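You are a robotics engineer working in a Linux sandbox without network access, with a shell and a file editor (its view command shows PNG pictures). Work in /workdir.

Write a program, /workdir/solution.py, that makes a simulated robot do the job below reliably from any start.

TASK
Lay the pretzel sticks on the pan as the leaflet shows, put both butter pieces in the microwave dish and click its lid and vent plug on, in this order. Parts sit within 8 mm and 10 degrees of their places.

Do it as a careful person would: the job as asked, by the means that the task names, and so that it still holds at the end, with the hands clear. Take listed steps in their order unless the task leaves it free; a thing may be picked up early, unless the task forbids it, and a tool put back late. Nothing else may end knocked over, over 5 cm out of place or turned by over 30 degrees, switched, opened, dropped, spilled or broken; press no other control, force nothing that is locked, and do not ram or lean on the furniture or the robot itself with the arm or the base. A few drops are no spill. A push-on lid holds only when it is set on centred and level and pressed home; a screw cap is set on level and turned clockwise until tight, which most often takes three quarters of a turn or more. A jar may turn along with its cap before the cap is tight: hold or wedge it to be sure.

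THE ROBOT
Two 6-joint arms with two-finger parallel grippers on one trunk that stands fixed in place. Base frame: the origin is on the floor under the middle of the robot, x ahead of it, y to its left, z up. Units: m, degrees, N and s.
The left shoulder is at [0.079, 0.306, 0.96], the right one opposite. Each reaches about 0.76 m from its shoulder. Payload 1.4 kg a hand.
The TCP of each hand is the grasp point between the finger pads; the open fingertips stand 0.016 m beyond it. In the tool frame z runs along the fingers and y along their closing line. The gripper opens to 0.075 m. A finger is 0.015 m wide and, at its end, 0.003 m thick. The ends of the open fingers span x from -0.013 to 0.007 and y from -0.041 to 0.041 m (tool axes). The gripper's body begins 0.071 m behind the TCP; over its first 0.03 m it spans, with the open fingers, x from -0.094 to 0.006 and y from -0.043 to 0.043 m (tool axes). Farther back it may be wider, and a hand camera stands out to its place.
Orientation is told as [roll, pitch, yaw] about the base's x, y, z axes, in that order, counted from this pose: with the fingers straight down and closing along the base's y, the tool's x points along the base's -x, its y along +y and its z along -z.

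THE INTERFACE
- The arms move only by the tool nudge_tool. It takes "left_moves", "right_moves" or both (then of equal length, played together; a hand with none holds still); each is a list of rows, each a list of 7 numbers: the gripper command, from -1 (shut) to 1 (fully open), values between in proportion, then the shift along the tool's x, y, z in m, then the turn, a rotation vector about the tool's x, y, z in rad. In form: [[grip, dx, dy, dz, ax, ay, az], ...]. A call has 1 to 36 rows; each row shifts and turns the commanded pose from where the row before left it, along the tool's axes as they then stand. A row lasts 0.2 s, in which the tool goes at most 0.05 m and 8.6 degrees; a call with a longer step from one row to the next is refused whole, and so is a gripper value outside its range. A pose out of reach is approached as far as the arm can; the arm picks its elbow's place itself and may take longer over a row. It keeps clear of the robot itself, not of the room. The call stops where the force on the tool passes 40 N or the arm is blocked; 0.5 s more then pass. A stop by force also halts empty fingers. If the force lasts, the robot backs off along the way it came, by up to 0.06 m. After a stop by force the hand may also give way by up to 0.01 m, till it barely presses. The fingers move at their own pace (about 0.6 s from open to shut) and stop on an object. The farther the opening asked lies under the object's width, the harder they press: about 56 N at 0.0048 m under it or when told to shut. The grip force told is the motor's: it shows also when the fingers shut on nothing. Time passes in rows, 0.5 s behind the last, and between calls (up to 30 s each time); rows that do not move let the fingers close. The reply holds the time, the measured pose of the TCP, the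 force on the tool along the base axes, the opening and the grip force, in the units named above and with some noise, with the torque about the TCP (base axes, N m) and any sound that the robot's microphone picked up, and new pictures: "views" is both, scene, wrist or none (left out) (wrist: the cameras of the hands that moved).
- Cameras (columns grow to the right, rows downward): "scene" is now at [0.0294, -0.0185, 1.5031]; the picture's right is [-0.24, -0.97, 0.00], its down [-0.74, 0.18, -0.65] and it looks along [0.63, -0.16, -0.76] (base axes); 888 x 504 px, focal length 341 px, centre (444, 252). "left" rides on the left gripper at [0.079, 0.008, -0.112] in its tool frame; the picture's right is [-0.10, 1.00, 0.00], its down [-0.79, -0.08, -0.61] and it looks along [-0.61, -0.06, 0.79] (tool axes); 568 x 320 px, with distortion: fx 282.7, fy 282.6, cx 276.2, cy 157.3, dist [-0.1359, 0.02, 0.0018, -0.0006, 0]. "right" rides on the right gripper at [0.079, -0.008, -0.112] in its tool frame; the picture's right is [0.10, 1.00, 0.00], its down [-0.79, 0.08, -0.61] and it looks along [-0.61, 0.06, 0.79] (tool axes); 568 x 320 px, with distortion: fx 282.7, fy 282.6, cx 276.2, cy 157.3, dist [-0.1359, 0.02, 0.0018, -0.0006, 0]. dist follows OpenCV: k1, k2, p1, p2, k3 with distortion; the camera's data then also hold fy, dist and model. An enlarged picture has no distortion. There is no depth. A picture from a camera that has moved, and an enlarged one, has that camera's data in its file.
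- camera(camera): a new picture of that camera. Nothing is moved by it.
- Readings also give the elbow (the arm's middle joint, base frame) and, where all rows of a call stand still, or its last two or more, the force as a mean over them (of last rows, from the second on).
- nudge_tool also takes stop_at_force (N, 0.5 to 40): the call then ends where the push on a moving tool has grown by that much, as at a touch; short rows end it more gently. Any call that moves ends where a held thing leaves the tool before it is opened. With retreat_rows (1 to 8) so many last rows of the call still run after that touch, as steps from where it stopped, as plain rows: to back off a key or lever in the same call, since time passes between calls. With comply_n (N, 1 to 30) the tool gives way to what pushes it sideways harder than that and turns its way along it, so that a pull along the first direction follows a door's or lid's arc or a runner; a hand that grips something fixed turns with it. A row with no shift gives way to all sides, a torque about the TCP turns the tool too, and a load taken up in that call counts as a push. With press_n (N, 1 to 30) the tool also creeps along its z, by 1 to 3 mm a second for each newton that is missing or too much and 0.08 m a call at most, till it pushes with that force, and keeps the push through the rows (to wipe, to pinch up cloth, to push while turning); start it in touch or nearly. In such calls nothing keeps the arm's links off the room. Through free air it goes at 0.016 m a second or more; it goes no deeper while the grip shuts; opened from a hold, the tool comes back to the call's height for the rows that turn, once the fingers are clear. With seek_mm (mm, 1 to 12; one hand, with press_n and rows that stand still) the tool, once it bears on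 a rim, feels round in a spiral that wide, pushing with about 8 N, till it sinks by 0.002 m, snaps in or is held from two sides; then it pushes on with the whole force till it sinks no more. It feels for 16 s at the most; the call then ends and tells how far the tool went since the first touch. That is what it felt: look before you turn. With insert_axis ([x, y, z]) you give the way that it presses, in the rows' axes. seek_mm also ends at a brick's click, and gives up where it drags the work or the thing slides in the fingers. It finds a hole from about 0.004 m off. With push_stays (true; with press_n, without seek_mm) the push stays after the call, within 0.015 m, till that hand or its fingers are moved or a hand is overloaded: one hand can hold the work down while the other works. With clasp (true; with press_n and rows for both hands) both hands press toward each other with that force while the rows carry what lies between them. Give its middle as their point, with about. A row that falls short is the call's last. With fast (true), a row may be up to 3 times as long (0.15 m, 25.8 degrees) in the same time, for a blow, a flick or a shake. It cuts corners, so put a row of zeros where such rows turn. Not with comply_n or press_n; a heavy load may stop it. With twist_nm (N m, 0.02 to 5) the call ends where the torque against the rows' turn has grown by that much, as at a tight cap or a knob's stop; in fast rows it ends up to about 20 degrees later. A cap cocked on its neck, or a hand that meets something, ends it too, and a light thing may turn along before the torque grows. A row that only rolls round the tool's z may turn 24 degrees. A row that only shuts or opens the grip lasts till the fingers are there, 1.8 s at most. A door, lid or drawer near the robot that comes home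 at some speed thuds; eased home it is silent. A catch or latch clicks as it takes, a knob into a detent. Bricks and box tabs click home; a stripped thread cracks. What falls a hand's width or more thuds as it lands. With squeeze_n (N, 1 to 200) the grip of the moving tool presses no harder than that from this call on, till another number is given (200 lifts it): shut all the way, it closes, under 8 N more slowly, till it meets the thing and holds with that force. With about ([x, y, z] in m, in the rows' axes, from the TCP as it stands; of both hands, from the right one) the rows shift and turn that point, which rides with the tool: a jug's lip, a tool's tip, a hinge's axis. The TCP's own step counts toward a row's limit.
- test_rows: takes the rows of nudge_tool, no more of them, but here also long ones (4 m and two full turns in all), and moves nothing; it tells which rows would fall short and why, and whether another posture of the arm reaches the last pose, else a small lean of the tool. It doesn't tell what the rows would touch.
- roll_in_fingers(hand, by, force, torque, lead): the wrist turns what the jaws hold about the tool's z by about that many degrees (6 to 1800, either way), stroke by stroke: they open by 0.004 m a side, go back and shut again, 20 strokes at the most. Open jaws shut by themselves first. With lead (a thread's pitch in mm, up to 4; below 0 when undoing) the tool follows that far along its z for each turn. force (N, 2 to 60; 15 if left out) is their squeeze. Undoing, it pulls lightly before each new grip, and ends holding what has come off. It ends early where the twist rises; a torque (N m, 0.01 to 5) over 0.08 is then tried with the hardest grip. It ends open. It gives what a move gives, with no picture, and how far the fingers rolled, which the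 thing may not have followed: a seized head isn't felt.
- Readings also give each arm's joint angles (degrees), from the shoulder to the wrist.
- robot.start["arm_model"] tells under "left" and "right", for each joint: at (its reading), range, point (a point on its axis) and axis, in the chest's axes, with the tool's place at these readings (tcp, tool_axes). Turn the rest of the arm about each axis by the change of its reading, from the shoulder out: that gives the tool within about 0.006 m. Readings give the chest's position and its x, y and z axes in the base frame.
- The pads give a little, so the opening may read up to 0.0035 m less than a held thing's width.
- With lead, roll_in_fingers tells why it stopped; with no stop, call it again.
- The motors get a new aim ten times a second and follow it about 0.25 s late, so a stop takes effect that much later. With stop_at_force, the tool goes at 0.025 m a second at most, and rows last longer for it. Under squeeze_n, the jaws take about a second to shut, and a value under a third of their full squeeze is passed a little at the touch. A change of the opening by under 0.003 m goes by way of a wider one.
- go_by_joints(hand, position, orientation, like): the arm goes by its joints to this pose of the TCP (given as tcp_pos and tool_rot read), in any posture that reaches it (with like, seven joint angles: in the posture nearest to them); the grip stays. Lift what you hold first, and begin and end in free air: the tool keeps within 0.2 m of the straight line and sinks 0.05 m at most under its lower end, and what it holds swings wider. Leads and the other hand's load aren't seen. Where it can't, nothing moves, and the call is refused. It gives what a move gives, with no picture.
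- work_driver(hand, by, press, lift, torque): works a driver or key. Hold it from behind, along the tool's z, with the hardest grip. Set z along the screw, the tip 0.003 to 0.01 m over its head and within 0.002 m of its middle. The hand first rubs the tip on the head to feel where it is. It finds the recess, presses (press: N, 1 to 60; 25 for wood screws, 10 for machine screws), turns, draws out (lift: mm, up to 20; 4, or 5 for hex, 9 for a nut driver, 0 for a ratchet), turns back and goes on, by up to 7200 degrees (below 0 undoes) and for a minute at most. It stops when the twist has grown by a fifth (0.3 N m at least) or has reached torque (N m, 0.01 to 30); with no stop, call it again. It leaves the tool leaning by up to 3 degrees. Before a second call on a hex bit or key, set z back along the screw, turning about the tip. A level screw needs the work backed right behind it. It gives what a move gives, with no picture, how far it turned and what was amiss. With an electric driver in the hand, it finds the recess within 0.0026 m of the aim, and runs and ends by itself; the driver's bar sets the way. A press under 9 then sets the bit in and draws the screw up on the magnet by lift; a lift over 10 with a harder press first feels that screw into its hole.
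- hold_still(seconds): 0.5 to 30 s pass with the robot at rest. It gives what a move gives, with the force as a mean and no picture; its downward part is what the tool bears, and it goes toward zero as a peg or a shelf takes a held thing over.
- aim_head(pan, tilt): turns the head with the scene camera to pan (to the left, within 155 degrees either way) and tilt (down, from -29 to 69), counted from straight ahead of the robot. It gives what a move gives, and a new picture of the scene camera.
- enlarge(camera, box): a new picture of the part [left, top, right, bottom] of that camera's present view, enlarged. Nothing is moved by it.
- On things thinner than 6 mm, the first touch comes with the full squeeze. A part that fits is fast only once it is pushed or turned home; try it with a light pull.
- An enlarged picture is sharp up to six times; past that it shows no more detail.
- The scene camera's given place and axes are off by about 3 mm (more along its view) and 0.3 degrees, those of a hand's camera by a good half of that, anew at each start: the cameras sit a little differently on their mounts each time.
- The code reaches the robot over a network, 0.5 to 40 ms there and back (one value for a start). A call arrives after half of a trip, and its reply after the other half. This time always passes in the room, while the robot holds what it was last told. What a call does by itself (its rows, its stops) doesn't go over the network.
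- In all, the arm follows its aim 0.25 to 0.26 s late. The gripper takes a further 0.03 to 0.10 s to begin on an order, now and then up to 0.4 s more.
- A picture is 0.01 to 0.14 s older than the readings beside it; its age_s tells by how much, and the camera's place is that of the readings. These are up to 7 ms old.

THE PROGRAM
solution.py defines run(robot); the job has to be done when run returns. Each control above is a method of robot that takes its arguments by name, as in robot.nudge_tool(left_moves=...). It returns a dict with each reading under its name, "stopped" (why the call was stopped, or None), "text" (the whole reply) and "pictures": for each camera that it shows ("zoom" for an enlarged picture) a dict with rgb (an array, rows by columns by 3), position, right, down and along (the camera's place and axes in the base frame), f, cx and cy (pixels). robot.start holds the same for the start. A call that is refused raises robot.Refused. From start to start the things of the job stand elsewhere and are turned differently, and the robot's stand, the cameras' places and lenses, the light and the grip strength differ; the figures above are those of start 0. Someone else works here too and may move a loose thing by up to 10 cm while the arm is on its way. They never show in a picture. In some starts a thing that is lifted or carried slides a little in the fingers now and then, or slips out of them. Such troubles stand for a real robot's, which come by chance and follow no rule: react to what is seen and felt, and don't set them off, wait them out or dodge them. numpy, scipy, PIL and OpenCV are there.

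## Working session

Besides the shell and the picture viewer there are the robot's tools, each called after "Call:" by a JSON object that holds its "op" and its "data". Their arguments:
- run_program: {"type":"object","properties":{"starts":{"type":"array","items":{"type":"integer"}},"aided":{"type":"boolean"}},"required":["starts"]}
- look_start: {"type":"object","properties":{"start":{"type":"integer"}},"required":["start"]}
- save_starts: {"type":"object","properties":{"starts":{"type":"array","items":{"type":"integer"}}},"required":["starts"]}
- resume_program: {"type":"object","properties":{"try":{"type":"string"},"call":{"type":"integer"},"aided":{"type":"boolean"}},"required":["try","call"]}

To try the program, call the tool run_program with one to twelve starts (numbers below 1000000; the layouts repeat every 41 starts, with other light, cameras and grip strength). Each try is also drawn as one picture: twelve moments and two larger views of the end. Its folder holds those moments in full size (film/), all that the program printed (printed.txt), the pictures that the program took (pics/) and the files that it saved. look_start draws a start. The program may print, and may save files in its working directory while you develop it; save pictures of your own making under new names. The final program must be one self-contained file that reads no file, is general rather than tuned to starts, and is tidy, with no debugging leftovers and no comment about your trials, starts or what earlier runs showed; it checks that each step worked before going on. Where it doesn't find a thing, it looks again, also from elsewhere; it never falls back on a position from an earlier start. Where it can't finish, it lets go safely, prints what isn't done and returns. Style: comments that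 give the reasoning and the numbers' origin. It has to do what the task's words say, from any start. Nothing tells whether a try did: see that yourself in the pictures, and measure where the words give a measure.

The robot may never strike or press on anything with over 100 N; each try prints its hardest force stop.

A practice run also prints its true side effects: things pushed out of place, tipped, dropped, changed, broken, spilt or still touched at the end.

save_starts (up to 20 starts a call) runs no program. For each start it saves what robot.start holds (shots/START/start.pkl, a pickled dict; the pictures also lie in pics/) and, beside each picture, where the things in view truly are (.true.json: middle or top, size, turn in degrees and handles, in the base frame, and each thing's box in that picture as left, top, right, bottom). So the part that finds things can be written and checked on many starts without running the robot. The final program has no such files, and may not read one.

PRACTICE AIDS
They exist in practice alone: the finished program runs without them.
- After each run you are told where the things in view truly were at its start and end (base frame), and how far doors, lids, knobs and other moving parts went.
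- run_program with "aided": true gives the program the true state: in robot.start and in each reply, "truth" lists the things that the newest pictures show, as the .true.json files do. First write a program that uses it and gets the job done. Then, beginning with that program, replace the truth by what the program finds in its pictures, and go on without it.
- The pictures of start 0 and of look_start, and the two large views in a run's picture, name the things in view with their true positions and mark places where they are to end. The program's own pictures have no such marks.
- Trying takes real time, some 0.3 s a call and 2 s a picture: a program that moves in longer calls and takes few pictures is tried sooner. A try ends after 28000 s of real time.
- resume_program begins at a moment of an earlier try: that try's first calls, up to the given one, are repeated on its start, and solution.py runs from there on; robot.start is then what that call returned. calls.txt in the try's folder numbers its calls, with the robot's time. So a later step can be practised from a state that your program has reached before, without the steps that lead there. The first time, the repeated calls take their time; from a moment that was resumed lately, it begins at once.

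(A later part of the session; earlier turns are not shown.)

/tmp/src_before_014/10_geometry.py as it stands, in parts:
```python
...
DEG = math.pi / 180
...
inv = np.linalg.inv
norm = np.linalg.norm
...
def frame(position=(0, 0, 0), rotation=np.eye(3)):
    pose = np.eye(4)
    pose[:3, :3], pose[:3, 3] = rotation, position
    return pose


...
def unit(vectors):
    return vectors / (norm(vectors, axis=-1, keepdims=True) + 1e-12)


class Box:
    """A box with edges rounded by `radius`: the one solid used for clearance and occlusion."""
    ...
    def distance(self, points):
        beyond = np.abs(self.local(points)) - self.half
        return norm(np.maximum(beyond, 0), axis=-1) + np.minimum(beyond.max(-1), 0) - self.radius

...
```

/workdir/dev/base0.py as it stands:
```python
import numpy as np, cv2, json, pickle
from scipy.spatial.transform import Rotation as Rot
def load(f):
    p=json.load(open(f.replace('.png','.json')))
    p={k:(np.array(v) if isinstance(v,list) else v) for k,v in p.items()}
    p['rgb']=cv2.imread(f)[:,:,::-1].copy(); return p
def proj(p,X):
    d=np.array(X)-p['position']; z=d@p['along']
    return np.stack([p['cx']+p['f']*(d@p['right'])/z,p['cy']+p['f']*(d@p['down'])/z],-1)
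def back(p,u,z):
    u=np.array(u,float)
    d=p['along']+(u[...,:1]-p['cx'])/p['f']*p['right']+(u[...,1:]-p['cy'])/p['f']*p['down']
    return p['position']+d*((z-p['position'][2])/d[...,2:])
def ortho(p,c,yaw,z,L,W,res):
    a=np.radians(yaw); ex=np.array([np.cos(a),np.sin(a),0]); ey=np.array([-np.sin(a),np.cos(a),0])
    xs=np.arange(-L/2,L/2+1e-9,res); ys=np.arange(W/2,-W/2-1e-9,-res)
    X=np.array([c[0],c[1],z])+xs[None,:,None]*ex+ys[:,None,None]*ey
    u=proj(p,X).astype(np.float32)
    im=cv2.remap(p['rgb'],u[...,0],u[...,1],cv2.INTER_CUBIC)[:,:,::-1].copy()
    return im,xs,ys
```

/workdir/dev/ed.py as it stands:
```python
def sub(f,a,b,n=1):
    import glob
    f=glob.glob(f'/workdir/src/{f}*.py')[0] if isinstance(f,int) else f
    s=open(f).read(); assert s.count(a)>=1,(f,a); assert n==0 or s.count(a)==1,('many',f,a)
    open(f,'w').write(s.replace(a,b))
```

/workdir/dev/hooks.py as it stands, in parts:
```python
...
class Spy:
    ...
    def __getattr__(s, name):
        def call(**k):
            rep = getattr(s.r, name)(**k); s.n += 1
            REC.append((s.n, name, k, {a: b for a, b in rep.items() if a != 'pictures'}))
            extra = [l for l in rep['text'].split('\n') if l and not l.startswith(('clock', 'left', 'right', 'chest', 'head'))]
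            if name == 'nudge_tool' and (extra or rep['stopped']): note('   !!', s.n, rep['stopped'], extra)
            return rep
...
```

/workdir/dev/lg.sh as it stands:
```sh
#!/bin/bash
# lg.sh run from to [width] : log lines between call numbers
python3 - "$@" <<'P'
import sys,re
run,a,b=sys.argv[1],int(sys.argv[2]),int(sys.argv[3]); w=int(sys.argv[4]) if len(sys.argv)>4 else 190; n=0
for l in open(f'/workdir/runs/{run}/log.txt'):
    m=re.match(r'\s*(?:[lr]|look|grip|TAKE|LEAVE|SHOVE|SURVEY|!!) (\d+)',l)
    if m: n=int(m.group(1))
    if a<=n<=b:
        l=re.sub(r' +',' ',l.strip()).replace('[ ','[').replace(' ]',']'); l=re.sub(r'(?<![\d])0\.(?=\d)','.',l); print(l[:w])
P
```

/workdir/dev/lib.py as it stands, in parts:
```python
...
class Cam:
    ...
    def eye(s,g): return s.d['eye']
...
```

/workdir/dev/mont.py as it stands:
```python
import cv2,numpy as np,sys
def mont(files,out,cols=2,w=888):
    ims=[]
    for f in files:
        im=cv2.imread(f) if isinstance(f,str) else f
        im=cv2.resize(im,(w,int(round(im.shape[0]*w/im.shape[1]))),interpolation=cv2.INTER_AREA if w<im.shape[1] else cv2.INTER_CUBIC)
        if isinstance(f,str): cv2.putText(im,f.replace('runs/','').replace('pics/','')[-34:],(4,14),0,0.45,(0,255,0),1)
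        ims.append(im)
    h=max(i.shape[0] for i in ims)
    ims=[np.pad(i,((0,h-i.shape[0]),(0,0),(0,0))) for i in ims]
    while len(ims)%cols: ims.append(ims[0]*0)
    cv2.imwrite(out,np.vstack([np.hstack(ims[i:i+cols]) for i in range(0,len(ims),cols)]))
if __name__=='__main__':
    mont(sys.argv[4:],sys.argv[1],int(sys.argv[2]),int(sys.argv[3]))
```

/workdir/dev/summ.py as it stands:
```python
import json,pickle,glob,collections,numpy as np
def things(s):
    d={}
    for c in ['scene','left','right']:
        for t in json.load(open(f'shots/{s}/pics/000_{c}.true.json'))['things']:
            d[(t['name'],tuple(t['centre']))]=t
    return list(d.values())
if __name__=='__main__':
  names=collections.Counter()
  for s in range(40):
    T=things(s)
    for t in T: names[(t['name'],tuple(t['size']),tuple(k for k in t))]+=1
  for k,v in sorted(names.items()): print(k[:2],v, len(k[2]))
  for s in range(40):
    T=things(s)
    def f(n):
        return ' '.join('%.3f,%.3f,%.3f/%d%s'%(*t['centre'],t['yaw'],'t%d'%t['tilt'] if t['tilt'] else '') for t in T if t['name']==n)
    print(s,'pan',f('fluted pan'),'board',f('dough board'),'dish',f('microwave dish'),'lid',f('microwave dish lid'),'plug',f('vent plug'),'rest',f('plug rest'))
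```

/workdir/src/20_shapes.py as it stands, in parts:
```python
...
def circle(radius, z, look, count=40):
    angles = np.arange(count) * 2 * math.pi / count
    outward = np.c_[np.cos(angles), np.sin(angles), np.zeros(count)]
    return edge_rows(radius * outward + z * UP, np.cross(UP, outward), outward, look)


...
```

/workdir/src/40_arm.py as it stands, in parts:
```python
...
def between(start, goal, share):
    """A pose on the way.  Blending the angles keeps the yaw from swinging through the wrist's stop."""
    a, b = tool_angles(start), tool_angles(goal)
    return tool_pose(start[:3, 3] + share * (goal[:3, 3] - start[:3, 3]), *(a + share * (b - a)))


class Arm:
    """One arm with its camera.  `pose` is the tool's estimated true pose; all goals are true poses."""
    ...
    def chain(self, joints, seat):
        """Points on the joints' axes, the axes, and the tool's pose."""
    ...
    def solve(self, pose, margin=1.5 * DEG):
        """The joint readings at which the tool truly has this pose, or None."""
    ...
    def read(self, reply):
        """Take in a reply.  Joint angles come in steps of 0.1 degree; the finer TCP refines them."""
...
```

```bash
cd /workdir && grep -h -o "the \(right\|left\) [a-z ]* leant on[^']*\|([a-z ]* on [a-z ]*)" runs/02*/log.txt runs/01[456]*/log.txt | sed 's/up to.*//' | sort | uniq -c; grep -c "leant" runs/020*/log.txt; ls runs/020_start55/film; sed -n 1,60p dev/lib.py
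```

```text
      6 (hand on something outside)
     15 the right forearm leant on something, 
runs/020_start44/log.txt:0
runs/020_start45/log.txt:0
runs/020_start55/log.txt:12
runs/020_start66/log.txt:2
runs/020_start69/log.txt:0
runs/020_start71/log.txt:0
runs/020_start73/log.txt:0
runs/020_start8/log.txt:0
00_0s.png
01_37s.png
02_64s.png
03_105s.png
04_145s.png
05_188s.png
06_256s.png
07_328s.png
08_455s.png
09_595s.png
10_762s.png
11_924s.png
"""offline helpers: exec the sources, fake robot"""
import sys,glob,pickle,json,time,os
sys.path.insert(0,'/workdir/dev')
for f in sorted(glob.glob('/workdir/src/*.py')): exec(compile(open(f).read(),f,'exec'),globals())
from mont import mont
from summ import things as true_things
np.set_printoptions(precision=3,suppress=True,linewidth=200)
class FakeRobot:
    class Refused(Exception): pass
    def __init__(s,log): s.start=log[0]; s.log=log; s.k=0
    def aim_head(s,**k): return s.log[1]
    def enlarge(s,**k): s.k+=1; return s.log[2+(s.k-1)%2]
KINDS={'fluted pan':Pan,'salted pretzel stick':SaltedStick,'rye pretzel stick':RyeStick,'microwave dish':Dish,'whole butter stick':WholeButter,'half butter stick':HalfButter,'microwave dish lid':Lid,'vent plug':Plug,'butter board':ButterBoard,'dough board':DoughBoard}
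def draw(view,things,scale=1):
    im=np.clip(view.rgb,0,255).astype(np.uint8)[:,:,::-1].copy()
    im=cv2.resize(im,None,fx=scale,fy=scale,interpolation=cv2.INTER_CUBIC)
    for t in things:
        e=t.edges(apply(inv(t.place),view.eye))
        for u,v in (view.project(apply(t.place,e[:,:3]))+.5)*scale-.5:
            if abs(u)<5000 and abs(v)<5000: cv2.circle(im,(int(round(u)),int(round(v))),1 if scale>1 else 0,(0,0,255),-1)
    return im
from base0 import load
class Cam:
    def __init__(s,d): s.d=d; s.cast=d['cast']; s.gap=d['gap']; s.pose=d['tool']
    def eye(s,g): return s.d['eye']
    blinds=Arm.blinds
def past(run,n):
    """a recorded hand view with the things as then estimated"""
    R,V=pickle.load(open(f'runs/{run}/rec.pkl','rb')); d=[v for v in V if v['n']==n][-1]
    shots=[r[0] for r in R if r[1] in ('camera','enlarge','aim_head')]
    f=[f for f in sorted(glob.glob(f'runs/{run}/pics/*.png'),key=lambda f:int(os.path.basename(f).split('_')[0])) if '/000_' not in f][shots.index(n)]
    T=[]
    for k,p,h in d['things']: t=globals()[k](p); t.was_held=h; T.append(t)
    return View(load(f),Cam(d)),T
def mmdeg(t): return np.round(t/spread(1,1),1)
```

View /workdir/runs/020_start55/film.png

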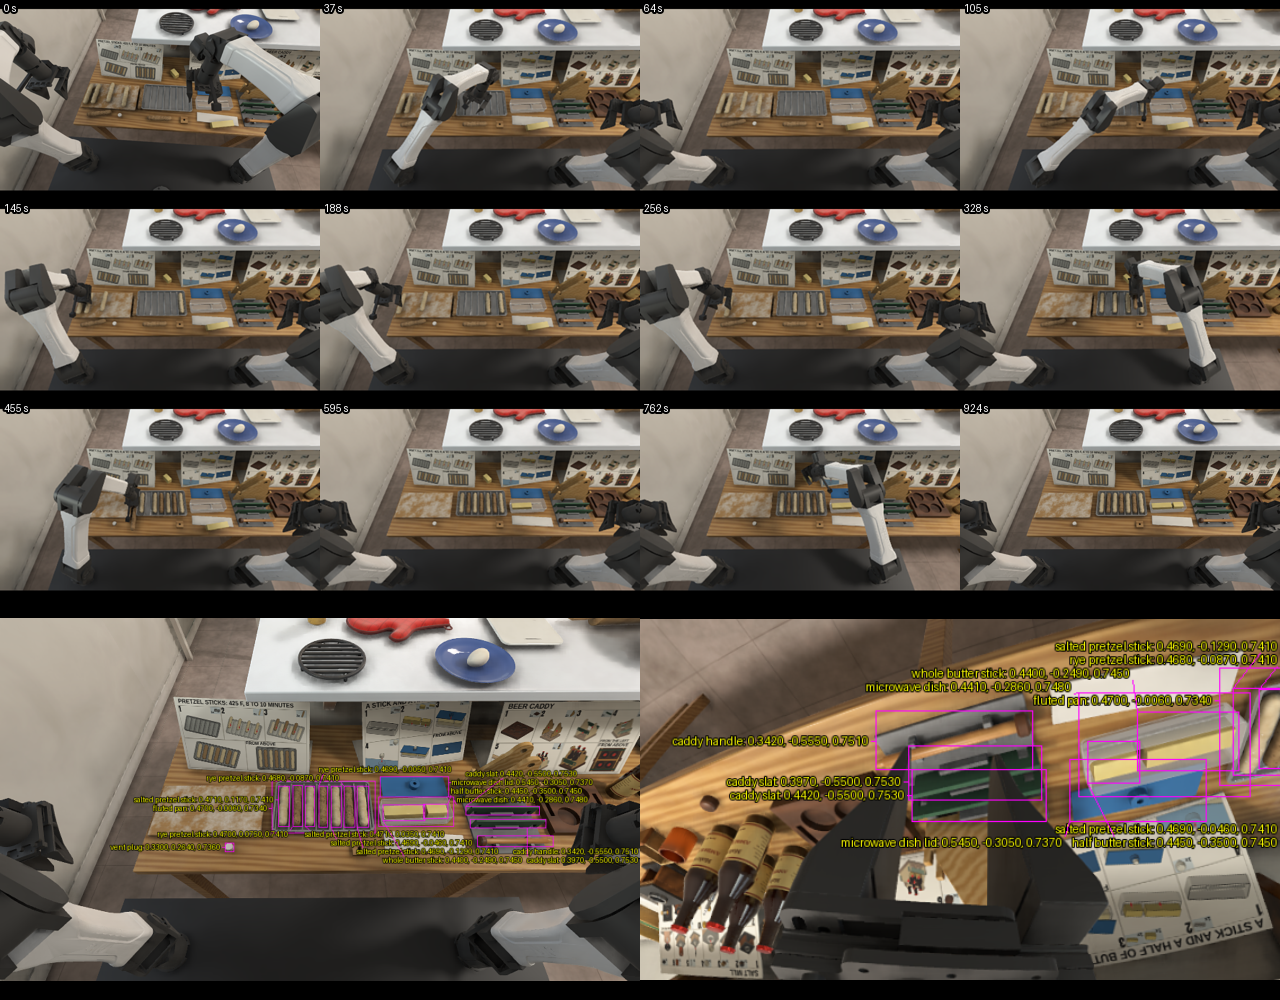

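```bash
cd /workdir && cat > dev/shelf.py <<'E'
exec(open('/workdir/dev/lib.py').read())
for run in sys.argv[1:]:
    R,V=pickle.load(open(f'{run}/rec.pkl','rb'))
    cs=[t['centre'] for r in R for t in r[3].get('truth',[]) if t['name']=='caddy handle']
    corner=np.array(cs[0][:2])-(.342,-.555)+(.269,.533)
    rows=[]
    for n,name,k,rep in R:
        if name!='nudge_tool': continue
        h='left' if 'left_moves' in k else 'right'; side=1 if h=='left' else -1
        a=Arm.__new__(Arm); a.axes=np.array([(0, 0, -side), (0, 1, 0), (0, 1, 0), (0, 1, 0), (side, 0, 0), (0, 0, side)], float)
        j=np.delete(rep[h+'_joint angles'],2)*DEG
        P,_,tool=a.chain(j,frame((.06,.3*side,.96)))
        vs=[v for v in V if v['arm']==h]; v=min(vs,key=lambda v:abs(v['n']-n)); rr=[r for r in R if r[0]<=v['n'] and h+'_tcp_pos' in r[3]][-1][3]
        off=v['tool'][:3,3]-rr[h+'_tcp_pos']
        u=P[3]-(*corner,0); e=P[2]-(*corner,0)
        d=np.hypot(max(0,.305-u[0]),max(0,1.03-u[2],u[2]-1.11))
        if u[1]<-.3: rows.append((d,n,h,u,e,off,'leant' in rep['text'],bool(rep['stopped'])))
    print(run)
    for i,r in enumerate(sorted(rows,key=lambda r:r[0])):
        if r[6] or i<3: print('  %.3f'%r[0],*r[1:])
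E
python dev/shelf.py runs/020_start{55,66,71,73,69}
```

```text
runs/020_start55
  0.053 335 right [ 0.271 -0.635  0.988] [ 0.043 -0.729  1.038] [ 0.002 -0.006  0.005] True False
  0.054 337 right [ 0.272 -0.634  0.987] [ 0.043 -0.729  1.036] [ 0.002 -0.005  0.005] False False
  0.056 343 right [ 0.272 -0.639  0.985] [ 0.044 -0.731  1.038] [ 0.002 -0.004  0.005] False False
  0.066 279 right [ 0.25  -0.646  0.993] [ 0.029 -0.736  1.075] [ 0.003 -0.007  0.005] True True
  0.069 311 right [ 0.243 -0.647  1.   ] [ 0.024 -0.737  1.086] [ 0.003 -0.007  0.005] True True
  0.071 328 right [ 0.239 -0.65   1.004] [ 0.021 -0.739  1.093] [ 0.002 -0.006  0.005] True True
  0.077 294 right [ 0.23  -0.653  1.012] [ 0.013 -0.742  1.106] [ 0.003 -0.007  0.005] True True
  0.078 289 right [ 0.229 -0.655  1.012] [ 0.013 -0.743  1.107] [ 0.003 -0.007  0.005] True True
  0.078 284 right [ 0.229 -0.655  1.014] [ 0.012 -0.743  1.108] [ 0.003 -0.007  0.005] True True
  0.079 316 right [ 0.228 -0.658  1.014] [ 0.011 -0.745  1.11 ] [ 0.003 -0.007  0.005] True True
  0.079 321 right [ 0.228 -0.658  1.016] [ 0.011 -0.745  1.111] [ 0.002 -0.006  0.005] True True
  0.079 299 right [ 0.228 -0.658  1.014] [ 0.011 -0.744  1.11 ] [ 0.003 -0.007  0.005] True True
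  0.079 304 right [ 0.227 -0.656  1.014] [ 0.011 -0.744  1.11 ] [ 0.003 -0.007  0.005] True True
  0.353 345 right [-0.047 -0.658  1.004] [-0.143 -0.762  1.213] [ 0.002 -0.004  0.005] True False
runs/020_start66
  0.071 262 right [ 0.241 -0.635  0.999] [ 0.043 -0.708  1.137] [ 0.005 -0.014 -0.014] False False
  0.072 253 right [ 0.24  -0.633  1.   ] [ 0.042 -0.707  1.138] [ 0.006 -0.015 -0.012] False False
  0.073 257 right [ 0.241 -0.635  0.996] [ 0.044 -0.708  1.136] [ 0.006 -0.015 -0.013] False False
  0.089 246 right [ 0.218 -0.646  1.012] [ 0.024 -0.716  1.157] [ 0.006 -0.015 -0.012] True True
  0.182 264 right [ 0.123 -0.924  1.078] [-0.068 -0.828  1.211] [ 0.005 -0.014 -0.014] True False
runs/020_start71
  0.140 365 right [ 0.173 -0.834  0.983] [-0.078 -0.833  1.002] [-0.003 -0.008  0.01 ] False False
  0.146 310 right [ 0.161 -0.812  1.011] [-0.089 -0.822  1.045] [-0.002 -0.01   0.004] False False
  0.146 306 right [ 0.159 -0.816  1.044] [-0.093 -0.824  1.055] [-0.003 -0.009  0.004] False False
runs/020_start73
  0.080 50 right [ 0.225 -0.679  1.036] [-0.013 -0.755  1.074] [0.004 0.001 0.003] False False
  0.080 48 right [ 0.225 -0.68   1.035] [-0.013 -0.755  1.074] [0.004 0.001 0.003] False False
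  0.080 49 right [ 0.225 -0.679  1.036] [-0.013 -0.754  1.074] [0.004 0.001 0.003] False False
runs/020_start69
  0.084 300 right [ 0.223 -0.859  1.012] [-0.014 -0.871  1.097] [ 0.001 -0.004  0.006] False False
  0.086 296 right [ 0.221 -0.858  1.012] [-0.015 -0.87   1.1  ] [ 0.001 -0.005  0.007] False False
  0.095 299 right [ 0.221 -0.859  0.987] [-0.009 -0.87   1.09 ] [ 0.002 -0.006  0.007] False False
```

```bash
cd /workdir && cat > /tmp/s.py <<'E'
exec(open('/workdir/dev/lib.py').read())
ims=[]
for run in ['020_start44','020_start55','020_start73','020_start71']:
    R,V=pickle.load(open(f'runs/{run}/rec.pkl','rb'))
    cs=[t['centre'] for r in R for t in r[3].get('truth',[]) if t['name']=='caddy handle']
    corner=np.array(cs[0][:2])-(.342,-.555)+(.269,.533)
    f=sorted(glob.glob(f'runs/{run}/pics/*scene.png'))[1]; p=load(f)
    def pr(P):
        d=np.array(P)-p['position']; return p['cx']+p['f']*(d@p['right'])/(d@p['along']),p['cy']+p['f']*(d@p['down'])/(d@p['along'])
    im=cv2.resize(np.uint8(p['rgb'])[:,:,::-1],None,fx=3,fy=3,interpolation=cv2.INTER_CUBIC)
    for z,c in ((1.03,(0,0,255)),(1.11,(255,0,0))):
        for y in np.arange(-.345,-1,-.03):
            u,v=pr((corner[0]+.305,corner[1]+y,z)); cv2.circle(im,(int(u*3+1),int(v*3+1)),2,c,-1)
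    u,v=pr((corner[0]+.305,corner[1]-.345,1.07)); u=int(u*3); v=max(int(v*3),110)
    ims.append(im[v-110:v+110,u-100:u+500])
cv2.imwrite('/tmp/a.png',np.vstack([np.hstack(ims[:2]),np.hstack(ims[2:])]))
im=cv2.imread('runs/020_start55/film/10_762s.png'); print(im.shape)
h,w=im.shape[:2]; a=cv2.resize(im[int(.1*h):int(.55*h),int(.42*w):int(.82*w)],(600,380),interpolation=cv2.INTER_CUBIC)
im=cv2.imread('runs/020_start55/film/00_0s.png'); b=cv2.resize(im[int(.05*h):int(.6*h),int(.5*w):int(1*w)],(600,380),interpolation=cv2.INTER_CUBIC)
cv2.imwrite('/tmp/a.png',np.vstack([np.hstack(ims[:2]),np.hstack(ims[2:]),np.hstack([a,b])]))
E
python /tmp/s.py
```

```text
(400, 640, 3)
```

View /tmp/a.png

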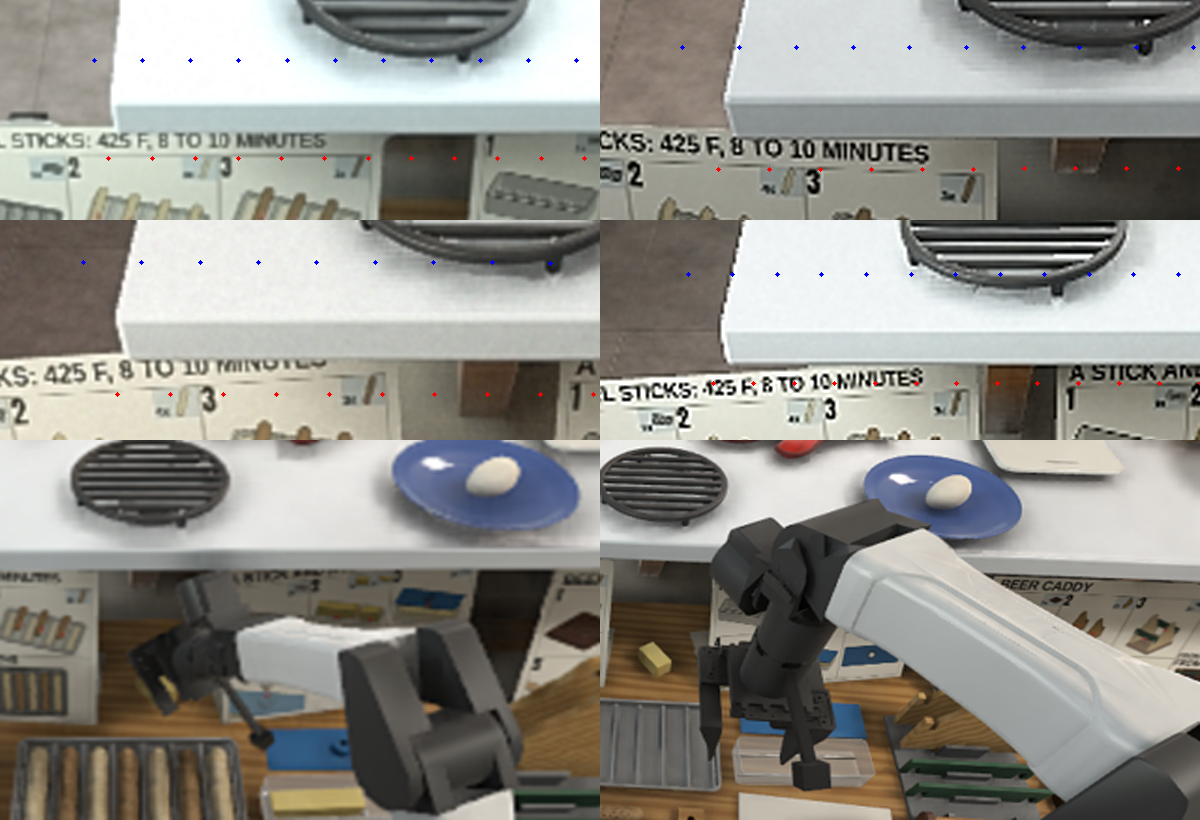

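```bash
cd /workdir && cat > /tmp/s.py <<'E'
exec(open('/workdir/dev/lib.py').read())
px={'020_start44':((111,102),(116,130)),'020_start55':((124,98),(130,137)),'020_start73':((117,102),(123,139)),'020_start71':((122,113),(130,143))}
rays=[[],[]]
for run in px:
    R,V=pickle.load(open(f'runs/{run}/rec.pkl','rb'))
    cs=[t['centre'] for r in R for t in r[3].get('truth',[]) if t['name']=='caddy handle']
    corner=np.array(cs[0][:2])-(.342,-.555)+(.269,.533)
    f=sorted(glob.glob(f'runs/{run}/pics/*scene.png'))[1]; p=load(f)
    def pr(P):
        d=np.array(P)-p['position']; return p['cx']+p['f']*(d@p['right'])/(d@p['along']),p['cy']+p['f']*(d@p['down'])/(d@p['along'])
    u,v=pr((corner[0]+.305,corner[1]-.345,1.07)); u=int(u*3); v=max(int(v*3),110)
    for k,(a,b) in enumerate(px[run]):
        a=(a+u-100-1)/3; b=(b+v-110-1)/3
        rays[k].append((np.array(p['position'])-(*corner,0),unit(np.array(p['along'])+np.array(p['right'])*(a-p['cx'])/p['f']+np.array(p['down'])*(b-p['cy'])/p['f'])))
for r in rays:
    A=sum(np.eye(3)-np.outer(d,d) for o,d in r); b=sum((np.eye(3)-np.outer(d,d))@o for o,d in r); X=np.linalg.solve(A,b)
    print(X,[round(norm(np.cross(X-o,d))*1e3,1) for o,d in r], np.sqrt(np.diag(np.linalg.inv(A)))*.003)
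# wrist motor in the start pictures
ims=[]
for run,h in (('020_start55','right'),('020_start55','left'),('020_start44','right'),('020_start71','right')):
    st=pickle.load(open(f'shots/{int(run[9:])%41}/start.pkl','rb')); p=st['pictures']['scene']; side=1 if h=='left' else -1
    a=Arm.__new__(Arm); a.axes=np.array([(0, 0, -side), (0, 1, 0), (0, 1, 0), (0, 1, 0), (side, 0, 0), (0, 0, side)], float)
    P,ax,tool=a.chain(np.delete(st[h+'_joint angles'],2)*DEG,frame((.06,.3*side,.96)))
    def pr(P):
        d=np.array(P)-p['position']; return int(4*(p['cx']+p['f']*(d@p['right'])/(d@p['along']))+1.5),int(4*(p['cy']+p['f']*(d@p['down'])/(d@p['along']))+1.5)
    im=cv2.resize(np.uint8(p['rgb'])[:,:,::-1],None,fx=4,fy=4,interpolation=cv2.INTER_CUBIC); im=np.uint8(255*(im/255)**.6)
    fw=ax[4]*side; up=unit(P[3]-P[4]); sd=np.cross(up,fw)
    for L,c in ((0,(0,255,0)),(.07,(0,0,255))):
        for t in np.arange(0,6.28,.3): cv2.circle(im,pr(P[4]+L*fw+.03*(np.cos(t)*up+np.sin(t)*sd)),2,c,-1)
    for s in (-1,1):
        for t in np.arange(0,6.28,.3): cv2.circle(im,pr(P[3]+s*.035*sd+.03*(np.cos(t)*up+np.sin(t)*fw)),2,(255,0,0),-1)
    u,v=pr(P[4]); im=cv2.copyMakeBorder(im,300,300,300,300,0); ims.append(im[v+80:v+420,u+140:u+460])
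cv2.imwrite('/tmp/a.png',np.hstack(ims))
E
python /tmp/s.py
```

```text
[ 0.346 -0.346  1.046] [np.float64(1.5), np.float64(1.8), np.float64(3.7), np.float64(3.8)] [0.017 0.005 0.012]
[ 0.333 -0.349  1.031] [np.float64(0.5), np.float64(0.5), np.float64(4.6), np.float64(5.6)] [0.016 0.004 0.012]
```

View /tmp/a.png

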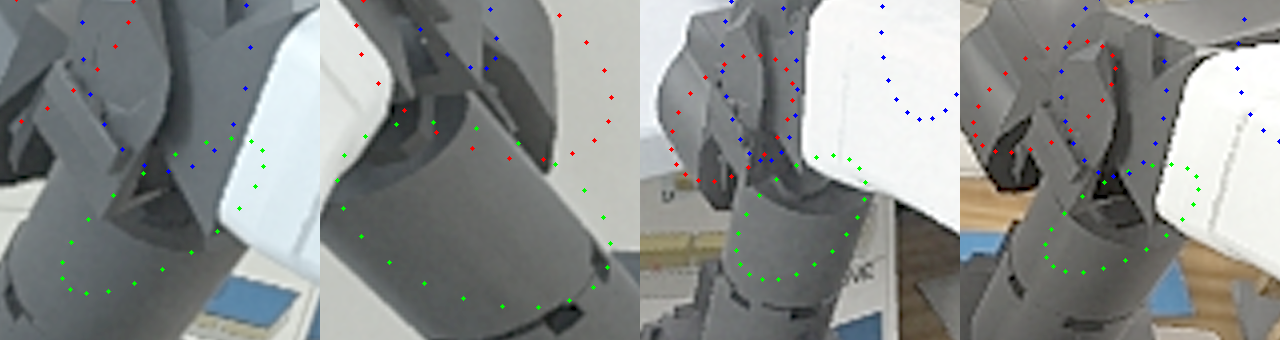

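```bash
cd /workdir && python - <<'E'
exec(open('dev/ed.py').read())
sub('dev/shelf.py',"        d=np.hypot(max(0,.305-u[0]),max(0,1.03-u[2],u[2]-1.11))\n","""        fw=_[4]*side; up=unit(P[3]-P[4]); sd=np.cross(up,fw)
        ring=np.array([P[4]+L*fw+.03*(np.cos(t)*up+np.sin(t)*sd) for L in (.04,.055,.07,.08,.09) for t in np.arange(0,6.28,.3)])-(*corner,0)
        B=Box.between((.34,-.347,1.022),(1,-2,1.05)); d=B.distance(ring).min(); u=P[4]+.07*fw-(*corner,0); e=np.array([B.distance(u),fw[2]])
""")
E
python dev/shelf.py runs/020_start{55,66,73,69,44,45,8} | cut -c1-110; dev/lg.sh 020_start66 243 265 170
```

```text
runs/020_start55
  0.001 321 right [ 0.321 -0.621  1.001] [0.028 0.621] [ 0.002 -0.006  0.005] True True
  0.001 299 right [ 0.321 -0.62   1.   ] [0.029 0.631] [ 0.003 -0.007  0.005] True True
  0.001 316 right [ 0.322 -0.621  1.   ] [0.029 0.623] [ 0.003 -0.007  0.005] True True
  0.001 304 right [ 0.321 -0.618  1.001] [0.029 0.627] [ 0.003 -0.007  0.005] True True
  0.001 284 right [ 0.322 -0.617  1.   ] [0.029 0.624] [ 0.003 -0.007  0.005] True True
  0.002 289 right [ 0.323 -0.617  0.998] [0.029 0.625] [ 0.003 -0.007  0.005] True True
  0.003 328 right [ 0.332 -0.612  0.987] [0.036 0.602] [ 0.002 -0.006  0.005] True True
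  0.003 294 right [ 0.323 -0.615  0.998] [0.03  0.621] [ 0.003 -0.007  0.005] True True
  0.003 311 right [ 0.337 -0.608  0.984] [0.038 0.614] [ 0.003 -0.007  0.005] True True
  0.009 279 right [ 0.343 -0.608  0.977] [0.045 0.609] [ 0.003 -0.007  0.005] True True
  0.012 335 right [ 0.365 -0.597  0.974] [0.048 0.623] [ 0.002 -0.006  0.005] True False
  0.284 345 right [ 0.022 -0.585  0.99 ] [0.32  0.623] [ 0.002 -0.004  0.005] True False
runs/020_start66
  0.003 253 right [ 0.334 -0.598  0.987] [0.035 0.629] [ 0.006 -0.015 -0.012] False False
  0.004 262 right [ 0.336 -0.6    0.986] [0.037 0.629] [ 0.005 -0.014 -0.014] False False
  0.006 257 right [ 0.335 -0.6    0.982] [0.04  0.625] [ 0.006 -0.015 -0.013] False False
  0.010 246 right [ 0.313 -0.611  0.997] [0.037 0.62 ] [ 0.006 -0.015 -0.012] True True
  0.128 264 right [ 0.182 -0.953  1.   ] [ 0.16  -0.058] [ 0.005 -0.014 -0.014] True False
runs/020_start73
  0.020 45 right [ 0.296 -0.658  0.997] [0.051 0.08 ] [0.003 0.002 0.003] False False
  0.023 268 right [ 0.314 -0.844  0.974] [0.055 0.388] [ 0.006 -0.002  0.005] False False
  0.027 270 right [ 0.313 -0.842  0.969] [0.059 0.392] [ 0.006 -0.002  0.004] False False
runs/020_start69
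  0.025 300 right [ 0.315 -0.854  0.968] [0.059 0.358] [ 0.001 -0.004  0.006] False False
  0.027 296 right [ 0.312 -0.853  0.967] [0.061 0.35 ] [ 0.001 -0.005  0.007] False False
  0.048 299 right [ 0.313 -0.854  0.943] [0.083 0.362] [ 0.002 -0.006  0.007] False False
runs/020_start44
  0.022 155 right [ 0.292 -0.584  1.006] [0.051 0.101] [ 0.    -0.004  0.002] False False
  0.025 406 right [ 0.309 -0.846  0.976] [0.055 0.404] [ 0.003 -0.006  0.002] False False
  0.027 408 right [ 0.309 -0.845  0.972] [0.058 0.405] [ 0.003 -0.006  0.002] False False
runs/020_start45
  0.029 214 left [ 0.283 -0.475  0.997] [0.063 0.21 ] [ 0.002  0.016 -0.006] False False
  0.029 212 left [ 0.283 -0.472  0.995] [0.063 0.204] [-0.003  0.007 -0.002] False False
  0.030 103 left [ 0.285 -0.517  0.99 ] [0.064 0.21 ] [-0.001  0.014 -0.008] False False
runs/020_start8
  0.011 68 right [ 0.304 -0.568  1.011] [0.038 0.077] [ 0.002 -0.002  0.001] False False
  0.020 69 right [ 0.303 -0.568  0.982] [0.055 0.065] [ 0.002 -0.002  0.002] False False
  0.020 71 right [ 0.305 -0.566  0.979] [0.056 0.065] [ 0.002 -0.002  0.002] False False
SURVEY 243 15
TAKE 243 half butter stick (.563 -.075 .741 y62 t1) right cost 3.1 grasp (-.006 .000 .013 p40 y0 r0) to dish (.066 .000 .020 y0 t0) t=1232
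r 244 n17 (.523 -.096 .799 p40 y66 r-5) miss [1.8 -3.3 1.4 -.2 -.3 -.3] F [-3.8 -1.7 1.3] gap 75.0
look 245 d [-.1 -.6 -0. -0. .1 -.1] | Pan 27/.90/.7, SS 28/.70/1.8, SS 33/.78/1.4, SS 36/.63/3.8, RS 39/.53/1.9, RS 30/.38/3.4, HB 81/.63/1.9
!! 246 stopped in row 3 (right hand): the arm was blocked; the commanded pose is now the measured one ['the right forearm leant on something, up to 20 N', 'stops so far: 
SETBACK the right arm stopped in row 3 (right hand): the arm was blocked; the commanded pose is now the measured one
r 246 n3 (.558 -.078 .780 p40 y66 r-5) miss [-21.2 -13.4 13.5 -.3 -.1 -.4] F [-2.3 -.5 .6] gap 60.3
!! 248 None ['stops so far: 1']
r 248 n18 (.200 -.500 .980 p10 y-25 r0) miss [.9 -.3 -2.8 0. -.2 .2] F [-.1 2.6 -1.1] gap 49.3
SURVEY 250 15
TAKE 250 half butter stick (.563 -.075 .741 y63 t1) right cost 7.1 grasp (-.006 .000 .013 p40 y0 r0) to dish (.066 .000 .020 y0 t0) t=1286
!! 251 None ['stops so far: 1']
r 251 n17 (.523 -.095 .799 p40 y66 r-5) miss [2.7 -3.1 2.4 -.1 -.3 -.9] F [-5.5 -2.1 .3] gap 75.0
look 252 d [-.2 -.6 -.2 -0. .1 -.1] | Pan 28/.88/.5, SS 28/.72/1.4, SS 33/.81/1.0, SS 36/.63/3.8, RS 30/.36/1.7, RS 39/.54/1.3, HB 81/.67/1.9
!! 253 None ['stops so far: 1']
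r 253 n3 (.558 -.078 .780 p40 y66 r-5) miss [1.6 1.2 3. .2 -.6 .1] F [1.5 .8 -.2] gap 57.0
look 254 d [-.6 -.2 -.6 -.1 .1 0.] | Pan 33/.78/1.2, HB 61/.62/1.5, SS 24/.75/1.4, SS 30/.37/1.3, RS 32/.48/1.4
!! 255 None ['stops so far: 1']
r 255 n2 (.558 -.079 .777 p40 y66 r-5) miss [1.1 1.6 .5 .3 -.5 .2] F [-4.3 -1.5 2.1] gap 49.3
!! 256 None ['stops so far: 1']
r 256 n1 (.558 -.079 .777 p40 y66 r-5) miss [-1.8 .2 -.3 -0. .3 0.] F [-2.6 -1.3 -1.1] gap 49.3
!! 257 None ['stops so far: 1']
r 257 n1 (.558 -.079 .777 p40 y66 r-5) miss [-.1 .8 .3 .1 -0. .1] F [-3.7 -1.2 1.1] gap 49.3
!! 258 None ['stops so far: 1']
r 258 n4 (.560 -.079 .754 p40 y66 r-5) miss [-1.8 .7 -1. 0. .1 .1] F [-1.3 -.4 .5] gap 49.3
!! 259 None ['stops so far: 1']
r 259 n1 (.560 -.079 .754 p40 y66 r-5) miss [-1.2 .9 -.9 .1 .1 .1] F [-4.6 -.8 1.] gap 49.3
!! 260 None ['stops so far: 1']
r 260 n1 (.560 -.079 .754 p40 y66 r-5) miss [.5 .5 1.1 0. -.1 0.] F [-3.1 -.6 -.1] gap 49.3
!! 261 None ['stops so far: 1']
grip 261 (0,) {'squeeze_n': 7.8} gap 29.5 7.7
!! 262 None ['stops so far: 1']
r 262 n3 (.559 -.078 .781 p40 y66 r-5) miss [1.4 -.2 -.7 .1 -.2 -.1] F [.5 -.3 -2.6] gap 29.5
look 263 d [-.2 -.4 -.9 -.1 0. -0.] | Pan 33/.76/1.2, SS 25/.72/1.1, SS 31/.32/2.7, RS 31/.51/.9, HB 26/.51/1.1 | held [6.3 0. -1.3 -0. 25. .8]
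LEAVE 263 half butter stick dish (.066 .000 .020 y0 t0) pivot 3
!! 264 None ['the right forearm leant on something, up to 5 N', 'stops so far: 1']
r 264 n20 (.351 -.421 .830 p20 y88 r-0) miss [3.7 -.6 2.9 -.2 -1. .3] F [.9 .5 -2.7] gap 29.5
look 265 d [.4 -1. -0. -.2 0. -0.] | Lid 128/.90/2.2, Dish 64/.98/.7, BB 57/.84/4.1, WB 38/.57/1.4, SS 34/.67/1.0, HB 26/.64/.3 | held [-.1 0. 0. -.2 -.1 .3]
berth c2.1 lean 0 lift .0 swing -20
```

```bash
cd /workdir && grep "TAKE\|SETBACK\|SHOVE\|LEAVE\|left at" runs/020_start71/log.txt | sed -n '/whole butter/,$p' | cut -c1-150 | head -34
```

```text
TAKE 291 whole butter stick (0.436 -0.361 0.741 y85 t0) right cost 4.9 grasp (-0.005 0.000 0.015 p15 y0 r0) to dish (-0.036 0.000 0.020 y0 t0) t=1033
LEAVE 302 whole butter stick dish (-0.036 0.000 0.020 y0 t0) pivot 0
   left at [-2.7  1.3  0.1]
TAKE 322 half butter stick (0.513 -0.287 0.747 y69 t1) right cost 5.2 grasp (-0.005 0.000 0.015 p25 y0 r0) to dish (0.066 0.000 0.020 y0 t0) t=1134
LEAVE 334 half butter stick dish (0.066 0.000 0.020 y0 t0) pivot 1
   left at [-2.2 -0.   0.4]
TAKE 354 lid (0.703 -0.314 0.735 y95 t1) right cost 5.9 grasp (0.002 -0.007 0.018 p43 y105 r0) to dish (0.000 0.000 0.049 y0 t0) t=1283
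SETBACK the lid is not where it was expected
TAKE 362 lid (0.701 -0.315 0.735 y95 t0) right cost 4.0 grasp (-0.002 -0.007 0.018 p40 y75 r0) to dish (0.000 0.000 0.049 y0 t0) t=1333
SETBACK the lid is not where it was expected
TAKE 370 lid (0.701 -0.314 0.735 y95 t0) right cost 4.5 grasp (-0.000 -0.007 0.018 p43 y90 r0) to dish (0.000 0.000 0.049 y0 t0) t=1377
LEAVE 379 lid dish (0.000 0.000 0.049 y0 t0) pivot 0
SETBACK the right arm stopped in row 3 (right hand): the arm was blocked; the commanded pose is now the measured one
LEAVE 391 lid dish (0.000 0.000 0.049 y0 t0) pivot 0
SETBACK the right arm stopped in row 3 (right hand): the arm was blocked; the commanded pose is now the measured one
LEAVE 419 lid None (0.466 0.022 0.735 y90 t0) pivot 0
   left at [-8.9 -4.9 -2.4]
TAKE 439 lid (0.457 0.017 0.733 y-89 t1) right cost 0.1 grasp (-0.000 -0.005 0.019 p20 y90 r0) to dish (0.000 0.000 0.049 y0 t0) t=1672
SETBACK the fingers didn't get down beside the lid
TAKE 453 lid (0.457 0.017 0.733 y-89 t1) right cost 0.6 grasp (0.003 -0.004 0.019 p20 y120 r0) to dish (0.000 0.000 0.049 y0 t0) t=1725
SETBACK the fingers didn't get down beside the lid
TAKE 467 lid (0.456 0.017 0.733 y-89 t1) right cost 0.9 grasp (-0.003 -0.004 0.019 p20 y60 r0) to dish (0.000 0.000 0.049 y0 t0) t=1782
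SETBACK the fingers didn't get down beside the lid
TAKE 481 lid (0.456 0.017 0.733 y-89 t1) right cost 1.0 grasp (0.004 -0.003 0.019 p20 y150 r0) to dish (0.000 0.000 0.049 y0 t0) t=1840
SETBACK the fingers didn't get down beside the lid
TAKE 495 salted stick (0.631 -0.059 0.742 y1 t1) right cost 25.2 grasp (-0.006 0.000 0.008 p40 y0 r0) to pan (-0.041 0.000 0.015 y90 t0) t=1907
LEAVE 508 salted stick pan (-0.041 0.000 0.015 y90 t0) pivot -0
   left at [-0.8 -2.2  2.8]
TAKE 528 lid (0.454 0.017 0.733 y-88 t1) right cost 1.3 grasp (-0.005 0.000 0.019 p20 y0 r0) to dish (0.000 0.000 0.049 y0 t0) t=2030
SETBACK the fingers didn't get down beside the lid
TAKE 542 lid (0.454 0.017 0.733 y-88 t1) right cost 1.6 grasp (0.002 -0.006 0.018 p35 y105 r0) to dish (0.000 0.000 0.049 y0 t0) t=2083
SETBACK the fingers didn't get down beside the lid
TAKE 556 lid (0.448 0.015 0.733 y-90 t1) right cost 1.4 grasp (-0.004 -0.003 0.019 p20 y30 r0) to dish (0.000 0.000 0.049 y0 t0) t=2139
SETBACK the fingers didn't get down beside the lid
```

```bash
cd /workdir && sed -i "s/if l and not l.startswith(('clock'/if l and not l.startswith(('stops so', 'clock'/" dev/hooks.py; dev/lg.sh 020_start71 354 392 170 | grep -v "stops so far: [0-9]*'\]"; echo; dev/lg.sh 020_start71 439 450 170 | grep -v "stops so far: [0-9]*'\]"; cat dev/mont.py; python - <<'E'
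import cv2,numpy as np
ims=[cv2.resize(cv2.imread(f'runs/020_start71/v{n}.jpg'),(640,360)) for n in (356,358,379,384)if __import__('os').path.exists(f'runs/020_start71/v{n}.jpg')]
print(len(ims))
E
ls runs/020_start71 | grep "v3[5-9]\|v4[0-4]" | tr '\n' ' '
```

```text
SURVEY 354 15
TAKE 354 lid (.703 -.314 .735 y95 t1) right cost 5.9 grasp (.002 -.007 .018 p43 y105 r0) to dish (.000 .000 .049 y0 t0) t=1283
r 355 n17 (.659 -.330 .798 p42 y20 r0) miss [-4.7 -3.7 -7. -.1 .9 -.3] F [-5.5 .8 1.] gap 75.0
look 356 d [.6 .6 -1. .1 -.1 -0.] | Pan 37/.55/.5, Dish 74/.93/3.1, WB 77/.72/.7, SS 48/.50/.8, RS 25/.55/1.0, Lid 156/.51/1.4
r 357 n4 (.697 -.316 .779 p42 y20 r0) miss [-13.8 1.5 -28.1 .4 4.1 -.1] F [7.2 -.2 -1.2] gap 50.8
SETBACK the lid is not where it was expected
look 358 d [.3 -.4 .4 -0. -.1 -0.] | xPan 27/.11/1.0, xLid 144/.09/2.3, xDish 44/.26/1.0, WB 41/.26/1.5, xSS 39/.18/1.6
r 360 n19 (.200 -.500 .980 p10 y-25 r0) miss [-1.8 4. -3. .1 -.1 .4] F [-.1 2.6 -3.2] gap 50.8
SURVEY 362 15 dish (.578 -.317 .725 y-96 t0) s.20; lid (.701 -.315 .735 y95 t0) s.46; whole butter stick (.579 -.280 .745 y84 t0) s.49; half butter stick (.574 -.383 .745
TAKE 362 lid (.701 -.315 .735 y95 t0) right cost 4.0 grasp (-.002 -.007 .018 p40 y75 r0) to dish (.000 .000 .049 y0 t0) t=1333
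r 363 n17 (.655 -.307 .798 p40 y-10 r-0) miss [4.6 -.7 12.2 .2 -1.5 -.1] F [.3 -.2 1.6] gap 74.7
look 364 d [-.3 .2 -.4 0. -0. -.1] | Pan 34/.92/.9, Dish 53/.98/1.6, SS 26/.56/5.3, Lid 158/.67/1.9
r 365 n4 (.696 -.314 .779 p40 y-9 r-0) miss [-4.5 .2 -7.8 -.2 1. .4] F [-2.9 .8 -1.1] gap 49.9
SETBACK the lid is not where it was expected
look 366 d [-.5 0. -1. -0. .1 0.] | xLid 154/.05/3.7, Dish 38/.33/1.5
r 368 n18 (.200 -.500 .980 p10 y-25 r0) miss [.2 -2.6 2.9 -.5 -.6 -.2] F [1.1 -.4 -.8] gap 49.9
SURVEY 370 15 dish (.572 -.317 .725 y-99 t0) s.19; lid (.701 -.314 .735 y95 t0) s.29; half butter stick (.564 -.383 .745 y81 t0) s.49
TAKE 370 lid (.701 -.314 .735 y95 t0) right cost 4.5 grasp (-.000 -.007 .018 p43 y90 r0) to dish (.000 .000 .049 y0 t0) t=1377
r 371 n16 (.654 -.318 .798 p43 y5 r-0) miss [-3.1 -4.4 .6 -.3 .4 -.7] F [-4.4 -.8 .7] gap 74.7
look 372 d [-.2 -.1 -.5 .1 -0. -.1] | Pan 37/.57/.5, Dish 57/.98/1.2, WB 24/.81/3.6, SS 41/.52/3.8, Lid 158/.60/3.2
r 373 n4 (.697 -.315 .779 p43 y5 r-0) miss [3.1 -.8 8.8 -.1 -1.1 0.] F [-7.8 .1 2.4] gap 53.9
look 374 d [0. .7 .4 0. -0. .1] | Pan 23/.79/1.2, Lid 128/.73/.7, SS 21/.55/1.4
r 375 n3 (.697 -.315 .776 p42 y5 r-0) miss [-1.2 -.2 -1.8 0. .3 -0.] F [-4.5 .1 1.2] gap 50.8
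r 376 n4 (.697 -.315 .753 p42 y5 r-0) miss [-.5 .2 1.8 -0. -.1 0.] F [-.1 .6 1.4] gap 50.8
grip 377 (0,) {'squeeze_n': 40} gap 31.0 33.9
r 378 n3 (.697 -.315 .779 p43 y5 r-0) miss [-3.9 .1 -7.1 -0. .3 -0.] F [-3.4 -.1 -1.5] gap 31.0
look 379 d [-.7 .2 -1.4 0. .2 0.] | Pan 26/.66/2.5, Dish 37/.92/.5, SS 24/.46/.8, Lid 149/.60/1.7 | held [5.4 .3 3.4 50.9 14.3 75.3]
LEAVE 379 lid dish (.000 .000 .049 y0 t0) pivot 0
r 380 n9 (.565 -.316 .837 p43 y-7 r-0) miss [-2.7 -1.1 -3. -0. .7 .3] F [2.6 -1. -1.4] gap 31.0
look 381 d [.2 -.1 -.1 0. -.1 -.1] | Pan 49/.67/.5, Dish 115/.94/1.5, WB 75/.76/.9, HB 45/.74/1.6, ~SS 59/.52/5.4, Lid 149/.53/.3 | held [.1 .1 -.1 0. -0. -0.]
berth c2.1 lean 0 lift .0 swing 0
r 382 n3 (.565 -.316 .808 p43 y-8 r-0) miss [-.7 -0. -3.1 -0. .6 -.1] F [.3 -.1 2.3] gap 31.0
look 383 d [-.2 .2 -.3 -0. .1 0.] | Pan 46/.30/1.2, Dish 55/.93/.5, WB 73/.41/.3, HB 44/.47/.2, SS 40/.48/2.1, RS 23/.54/1.2, Lid 149/.52/.2 | held [.1 .1 -.1 .1 -0. 0.]
berth c2.1 lean 0 lift .0 swing -0
r 384 n4 (.565 -.316 .792 p43 y-8 r-0) miss [1.7 .3 3.6 0. -.3 -.1] F [-.5 -.3 1.7] gap 31.0
r 385 n1 (.565 -.316 .792 p43 y-8 r-0) miss [-.1 .3 .3 -0. -.2 -.1] F [-2.9 -1.2 8.5] gap 31.0 {'push': 5}
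r 386 n1 (.565 -.316 .792 p43 y-8 r-0) miss [-1.5 .4 -1. -0. .4 -0.] F [-2.5 -.4 13.8] gap 31.0 {'push': 12}
!! 387 stopped in row 3 (right hand): the arm was blocked; the commanded pose is now the measured one ['stops so far: 1', 'stopped in row 3 (right hand): the arm was bloc
SETBACK the right arm stopped in row 3 (right hand): the arm was blocked; the commanded pose is now the measured one
r 387 n1 (.565 -.316 .792 p43 y-8 r-0) miss [4.3 .7 2.5 -.1 -1.5 -.1] F [2.6 -.9 .7] gap 31.0 {'push': 20}
r 389 n9 (.698 -.304 .798 p43 y1 r0) miss [-9.8 1.9 -16.8 0. 2.9 .2] F [-2.5 .6 .5] gap 31.0
SURVEY 391 15
LEAVE 391 lid dish (.000 .000 .049 y0 t0) pivot 0
r 392 n7 (.565 -.316 .837 p43 y-8 r-0) miss [-4.9 2.2 -5.9 .5 1.9 .3] F [3.9 .8 -1.] gap 31.0

SURVEY 439 15 dish (.537 -.318 .725 y-95 t0) s.16; butter board (.472 -.311 .725 y84 t0) s.45; whole butter stick (.539 -.281 .745 y86 t0) s.48; half butter stick (.534 -
TAKE 439 lid (.457 .017 .733 y-89 t1) right cost .1 grasp (-.000 -.005 .019 p20 y90 r0) to dish (.000 .000 .049 y0 t0) t=1672
r 440 n18 (.412 .016 .797 p19 y1 r-0) miss [-6.4 -6.4 .9 -.3 2.3 -.2] F [-3.5 -3.2 .5] gap 75.0
look 441 d [.3 .6 .5 .1 -.1 .1] | Pan 74/.90/1.8, Dish 62/.78/2.3, WB 54/.37/1.5, DB 63/.83/1.3, Plug 66/.49/1.4, SS 33/.36/.8, RS 33/.71/1.4, RS 33/.69/1.7, Lid 139/.86/
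r 442 n4 (.452 .017 .778 p19 y1 r-0) miss [-8.6 -6.5 -1.3 -.6 2.2 -0.] F [-4. -2.9 .6] gap 49.9
look 443 d [-.2 .7 -.4 .1 0. 0.] | Pan 57/.92/1.4, Lid 146/.84/.5, Dish 30/.83/.7, xWB 20/.20/1.3, DB 57/.89/2.2, SS 21/.61/3.4, SS 26/.36/.6
r 444 n3 (.452 .017 .775 p19 y1 r-0) miss [-5.6 -2.7 -.8 -.2 1.9 .1] F [-3.1 -2.6 1.3] gap 49.9
r 445 n3 (.452 .017 .775 p19 y1 r-0) miss [-7.5 -3. -2.3 -.4 2. .2] F [2.9 1.2 0.] gap 49.9
r 446 n3 (.452 .017 .775 p19 y1 r-0) miss [-4.9 -.5 1.5 -0. 1.6 .2] F [-.4 -.1 -.6] gap 49.9
r 447 n5 (.452 .017 .752 p19 y1 r-0) miss [-8.1 -2. -.7 -.1 2.2 .2] F [2.4 1.6 2.2] gap 49.9
r 448 n3 (.452 .017 .752 p19 y1 r-0) miss [-7.6 -1.9 -.7 -.1 2.1 .2] F [2.8 2.3 3.1] gap 49.9
r 449 n3 (.452 .017 .752 p19 y1 r-0) miss [-7.8 -2.3 -1.2 -0. 2. .3] F [-3.3 -3.3 2.] gap 49.9
SETBACK the fingers didn't get down beside the lid
import cv2,numpy as np,sys
def mont(files,out,cols=2,w=888):
    ims=[]
    for f in files:
        im=cv2.imread(f) if isinstance(f,str) else f
        im=cv2.resize(im,(w,int(round(im.shape[0]*w/im.shape[1]))),interpolation=cv2.INTER_AREA if w<im.shape[1] else cv2.INTER_CUBIC)
        if isinstance(f,str): cv2.putText(im,f.replace('runs/','').replace('pics/','')[-34:],(4,14),0,0.45,(0,255,0),1)
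        ims.append(im)
    h=max(i.shape[0] for i in ims)
    ims=[np.pad(i,((0,h-i.shape[0]),(0,0),(0,0))) for i in ims]
    while len(ims)%cols: ims.append(ims[0]*0)
    cv2.imwrite(out,np.vstack([np.hstack(ims[i:i+cols]) for i in range(0,len(ims),cols)]))
if __name__=='__main__':
    mont(sys.argv[4:],sys.argv[1],int(sys.argv[2]),int(sys.argv[3]))
3
v350.jpg v356.jpg v358.jpg v364.jpg v366.jpg v372.jpg v374.jpg v379.jpg v381.jpg v383.jpg v393.jpg v397.jpg v407.jpg v421.jpg v425.jpg v435.jpg v441.jpg v443.jpg 
```

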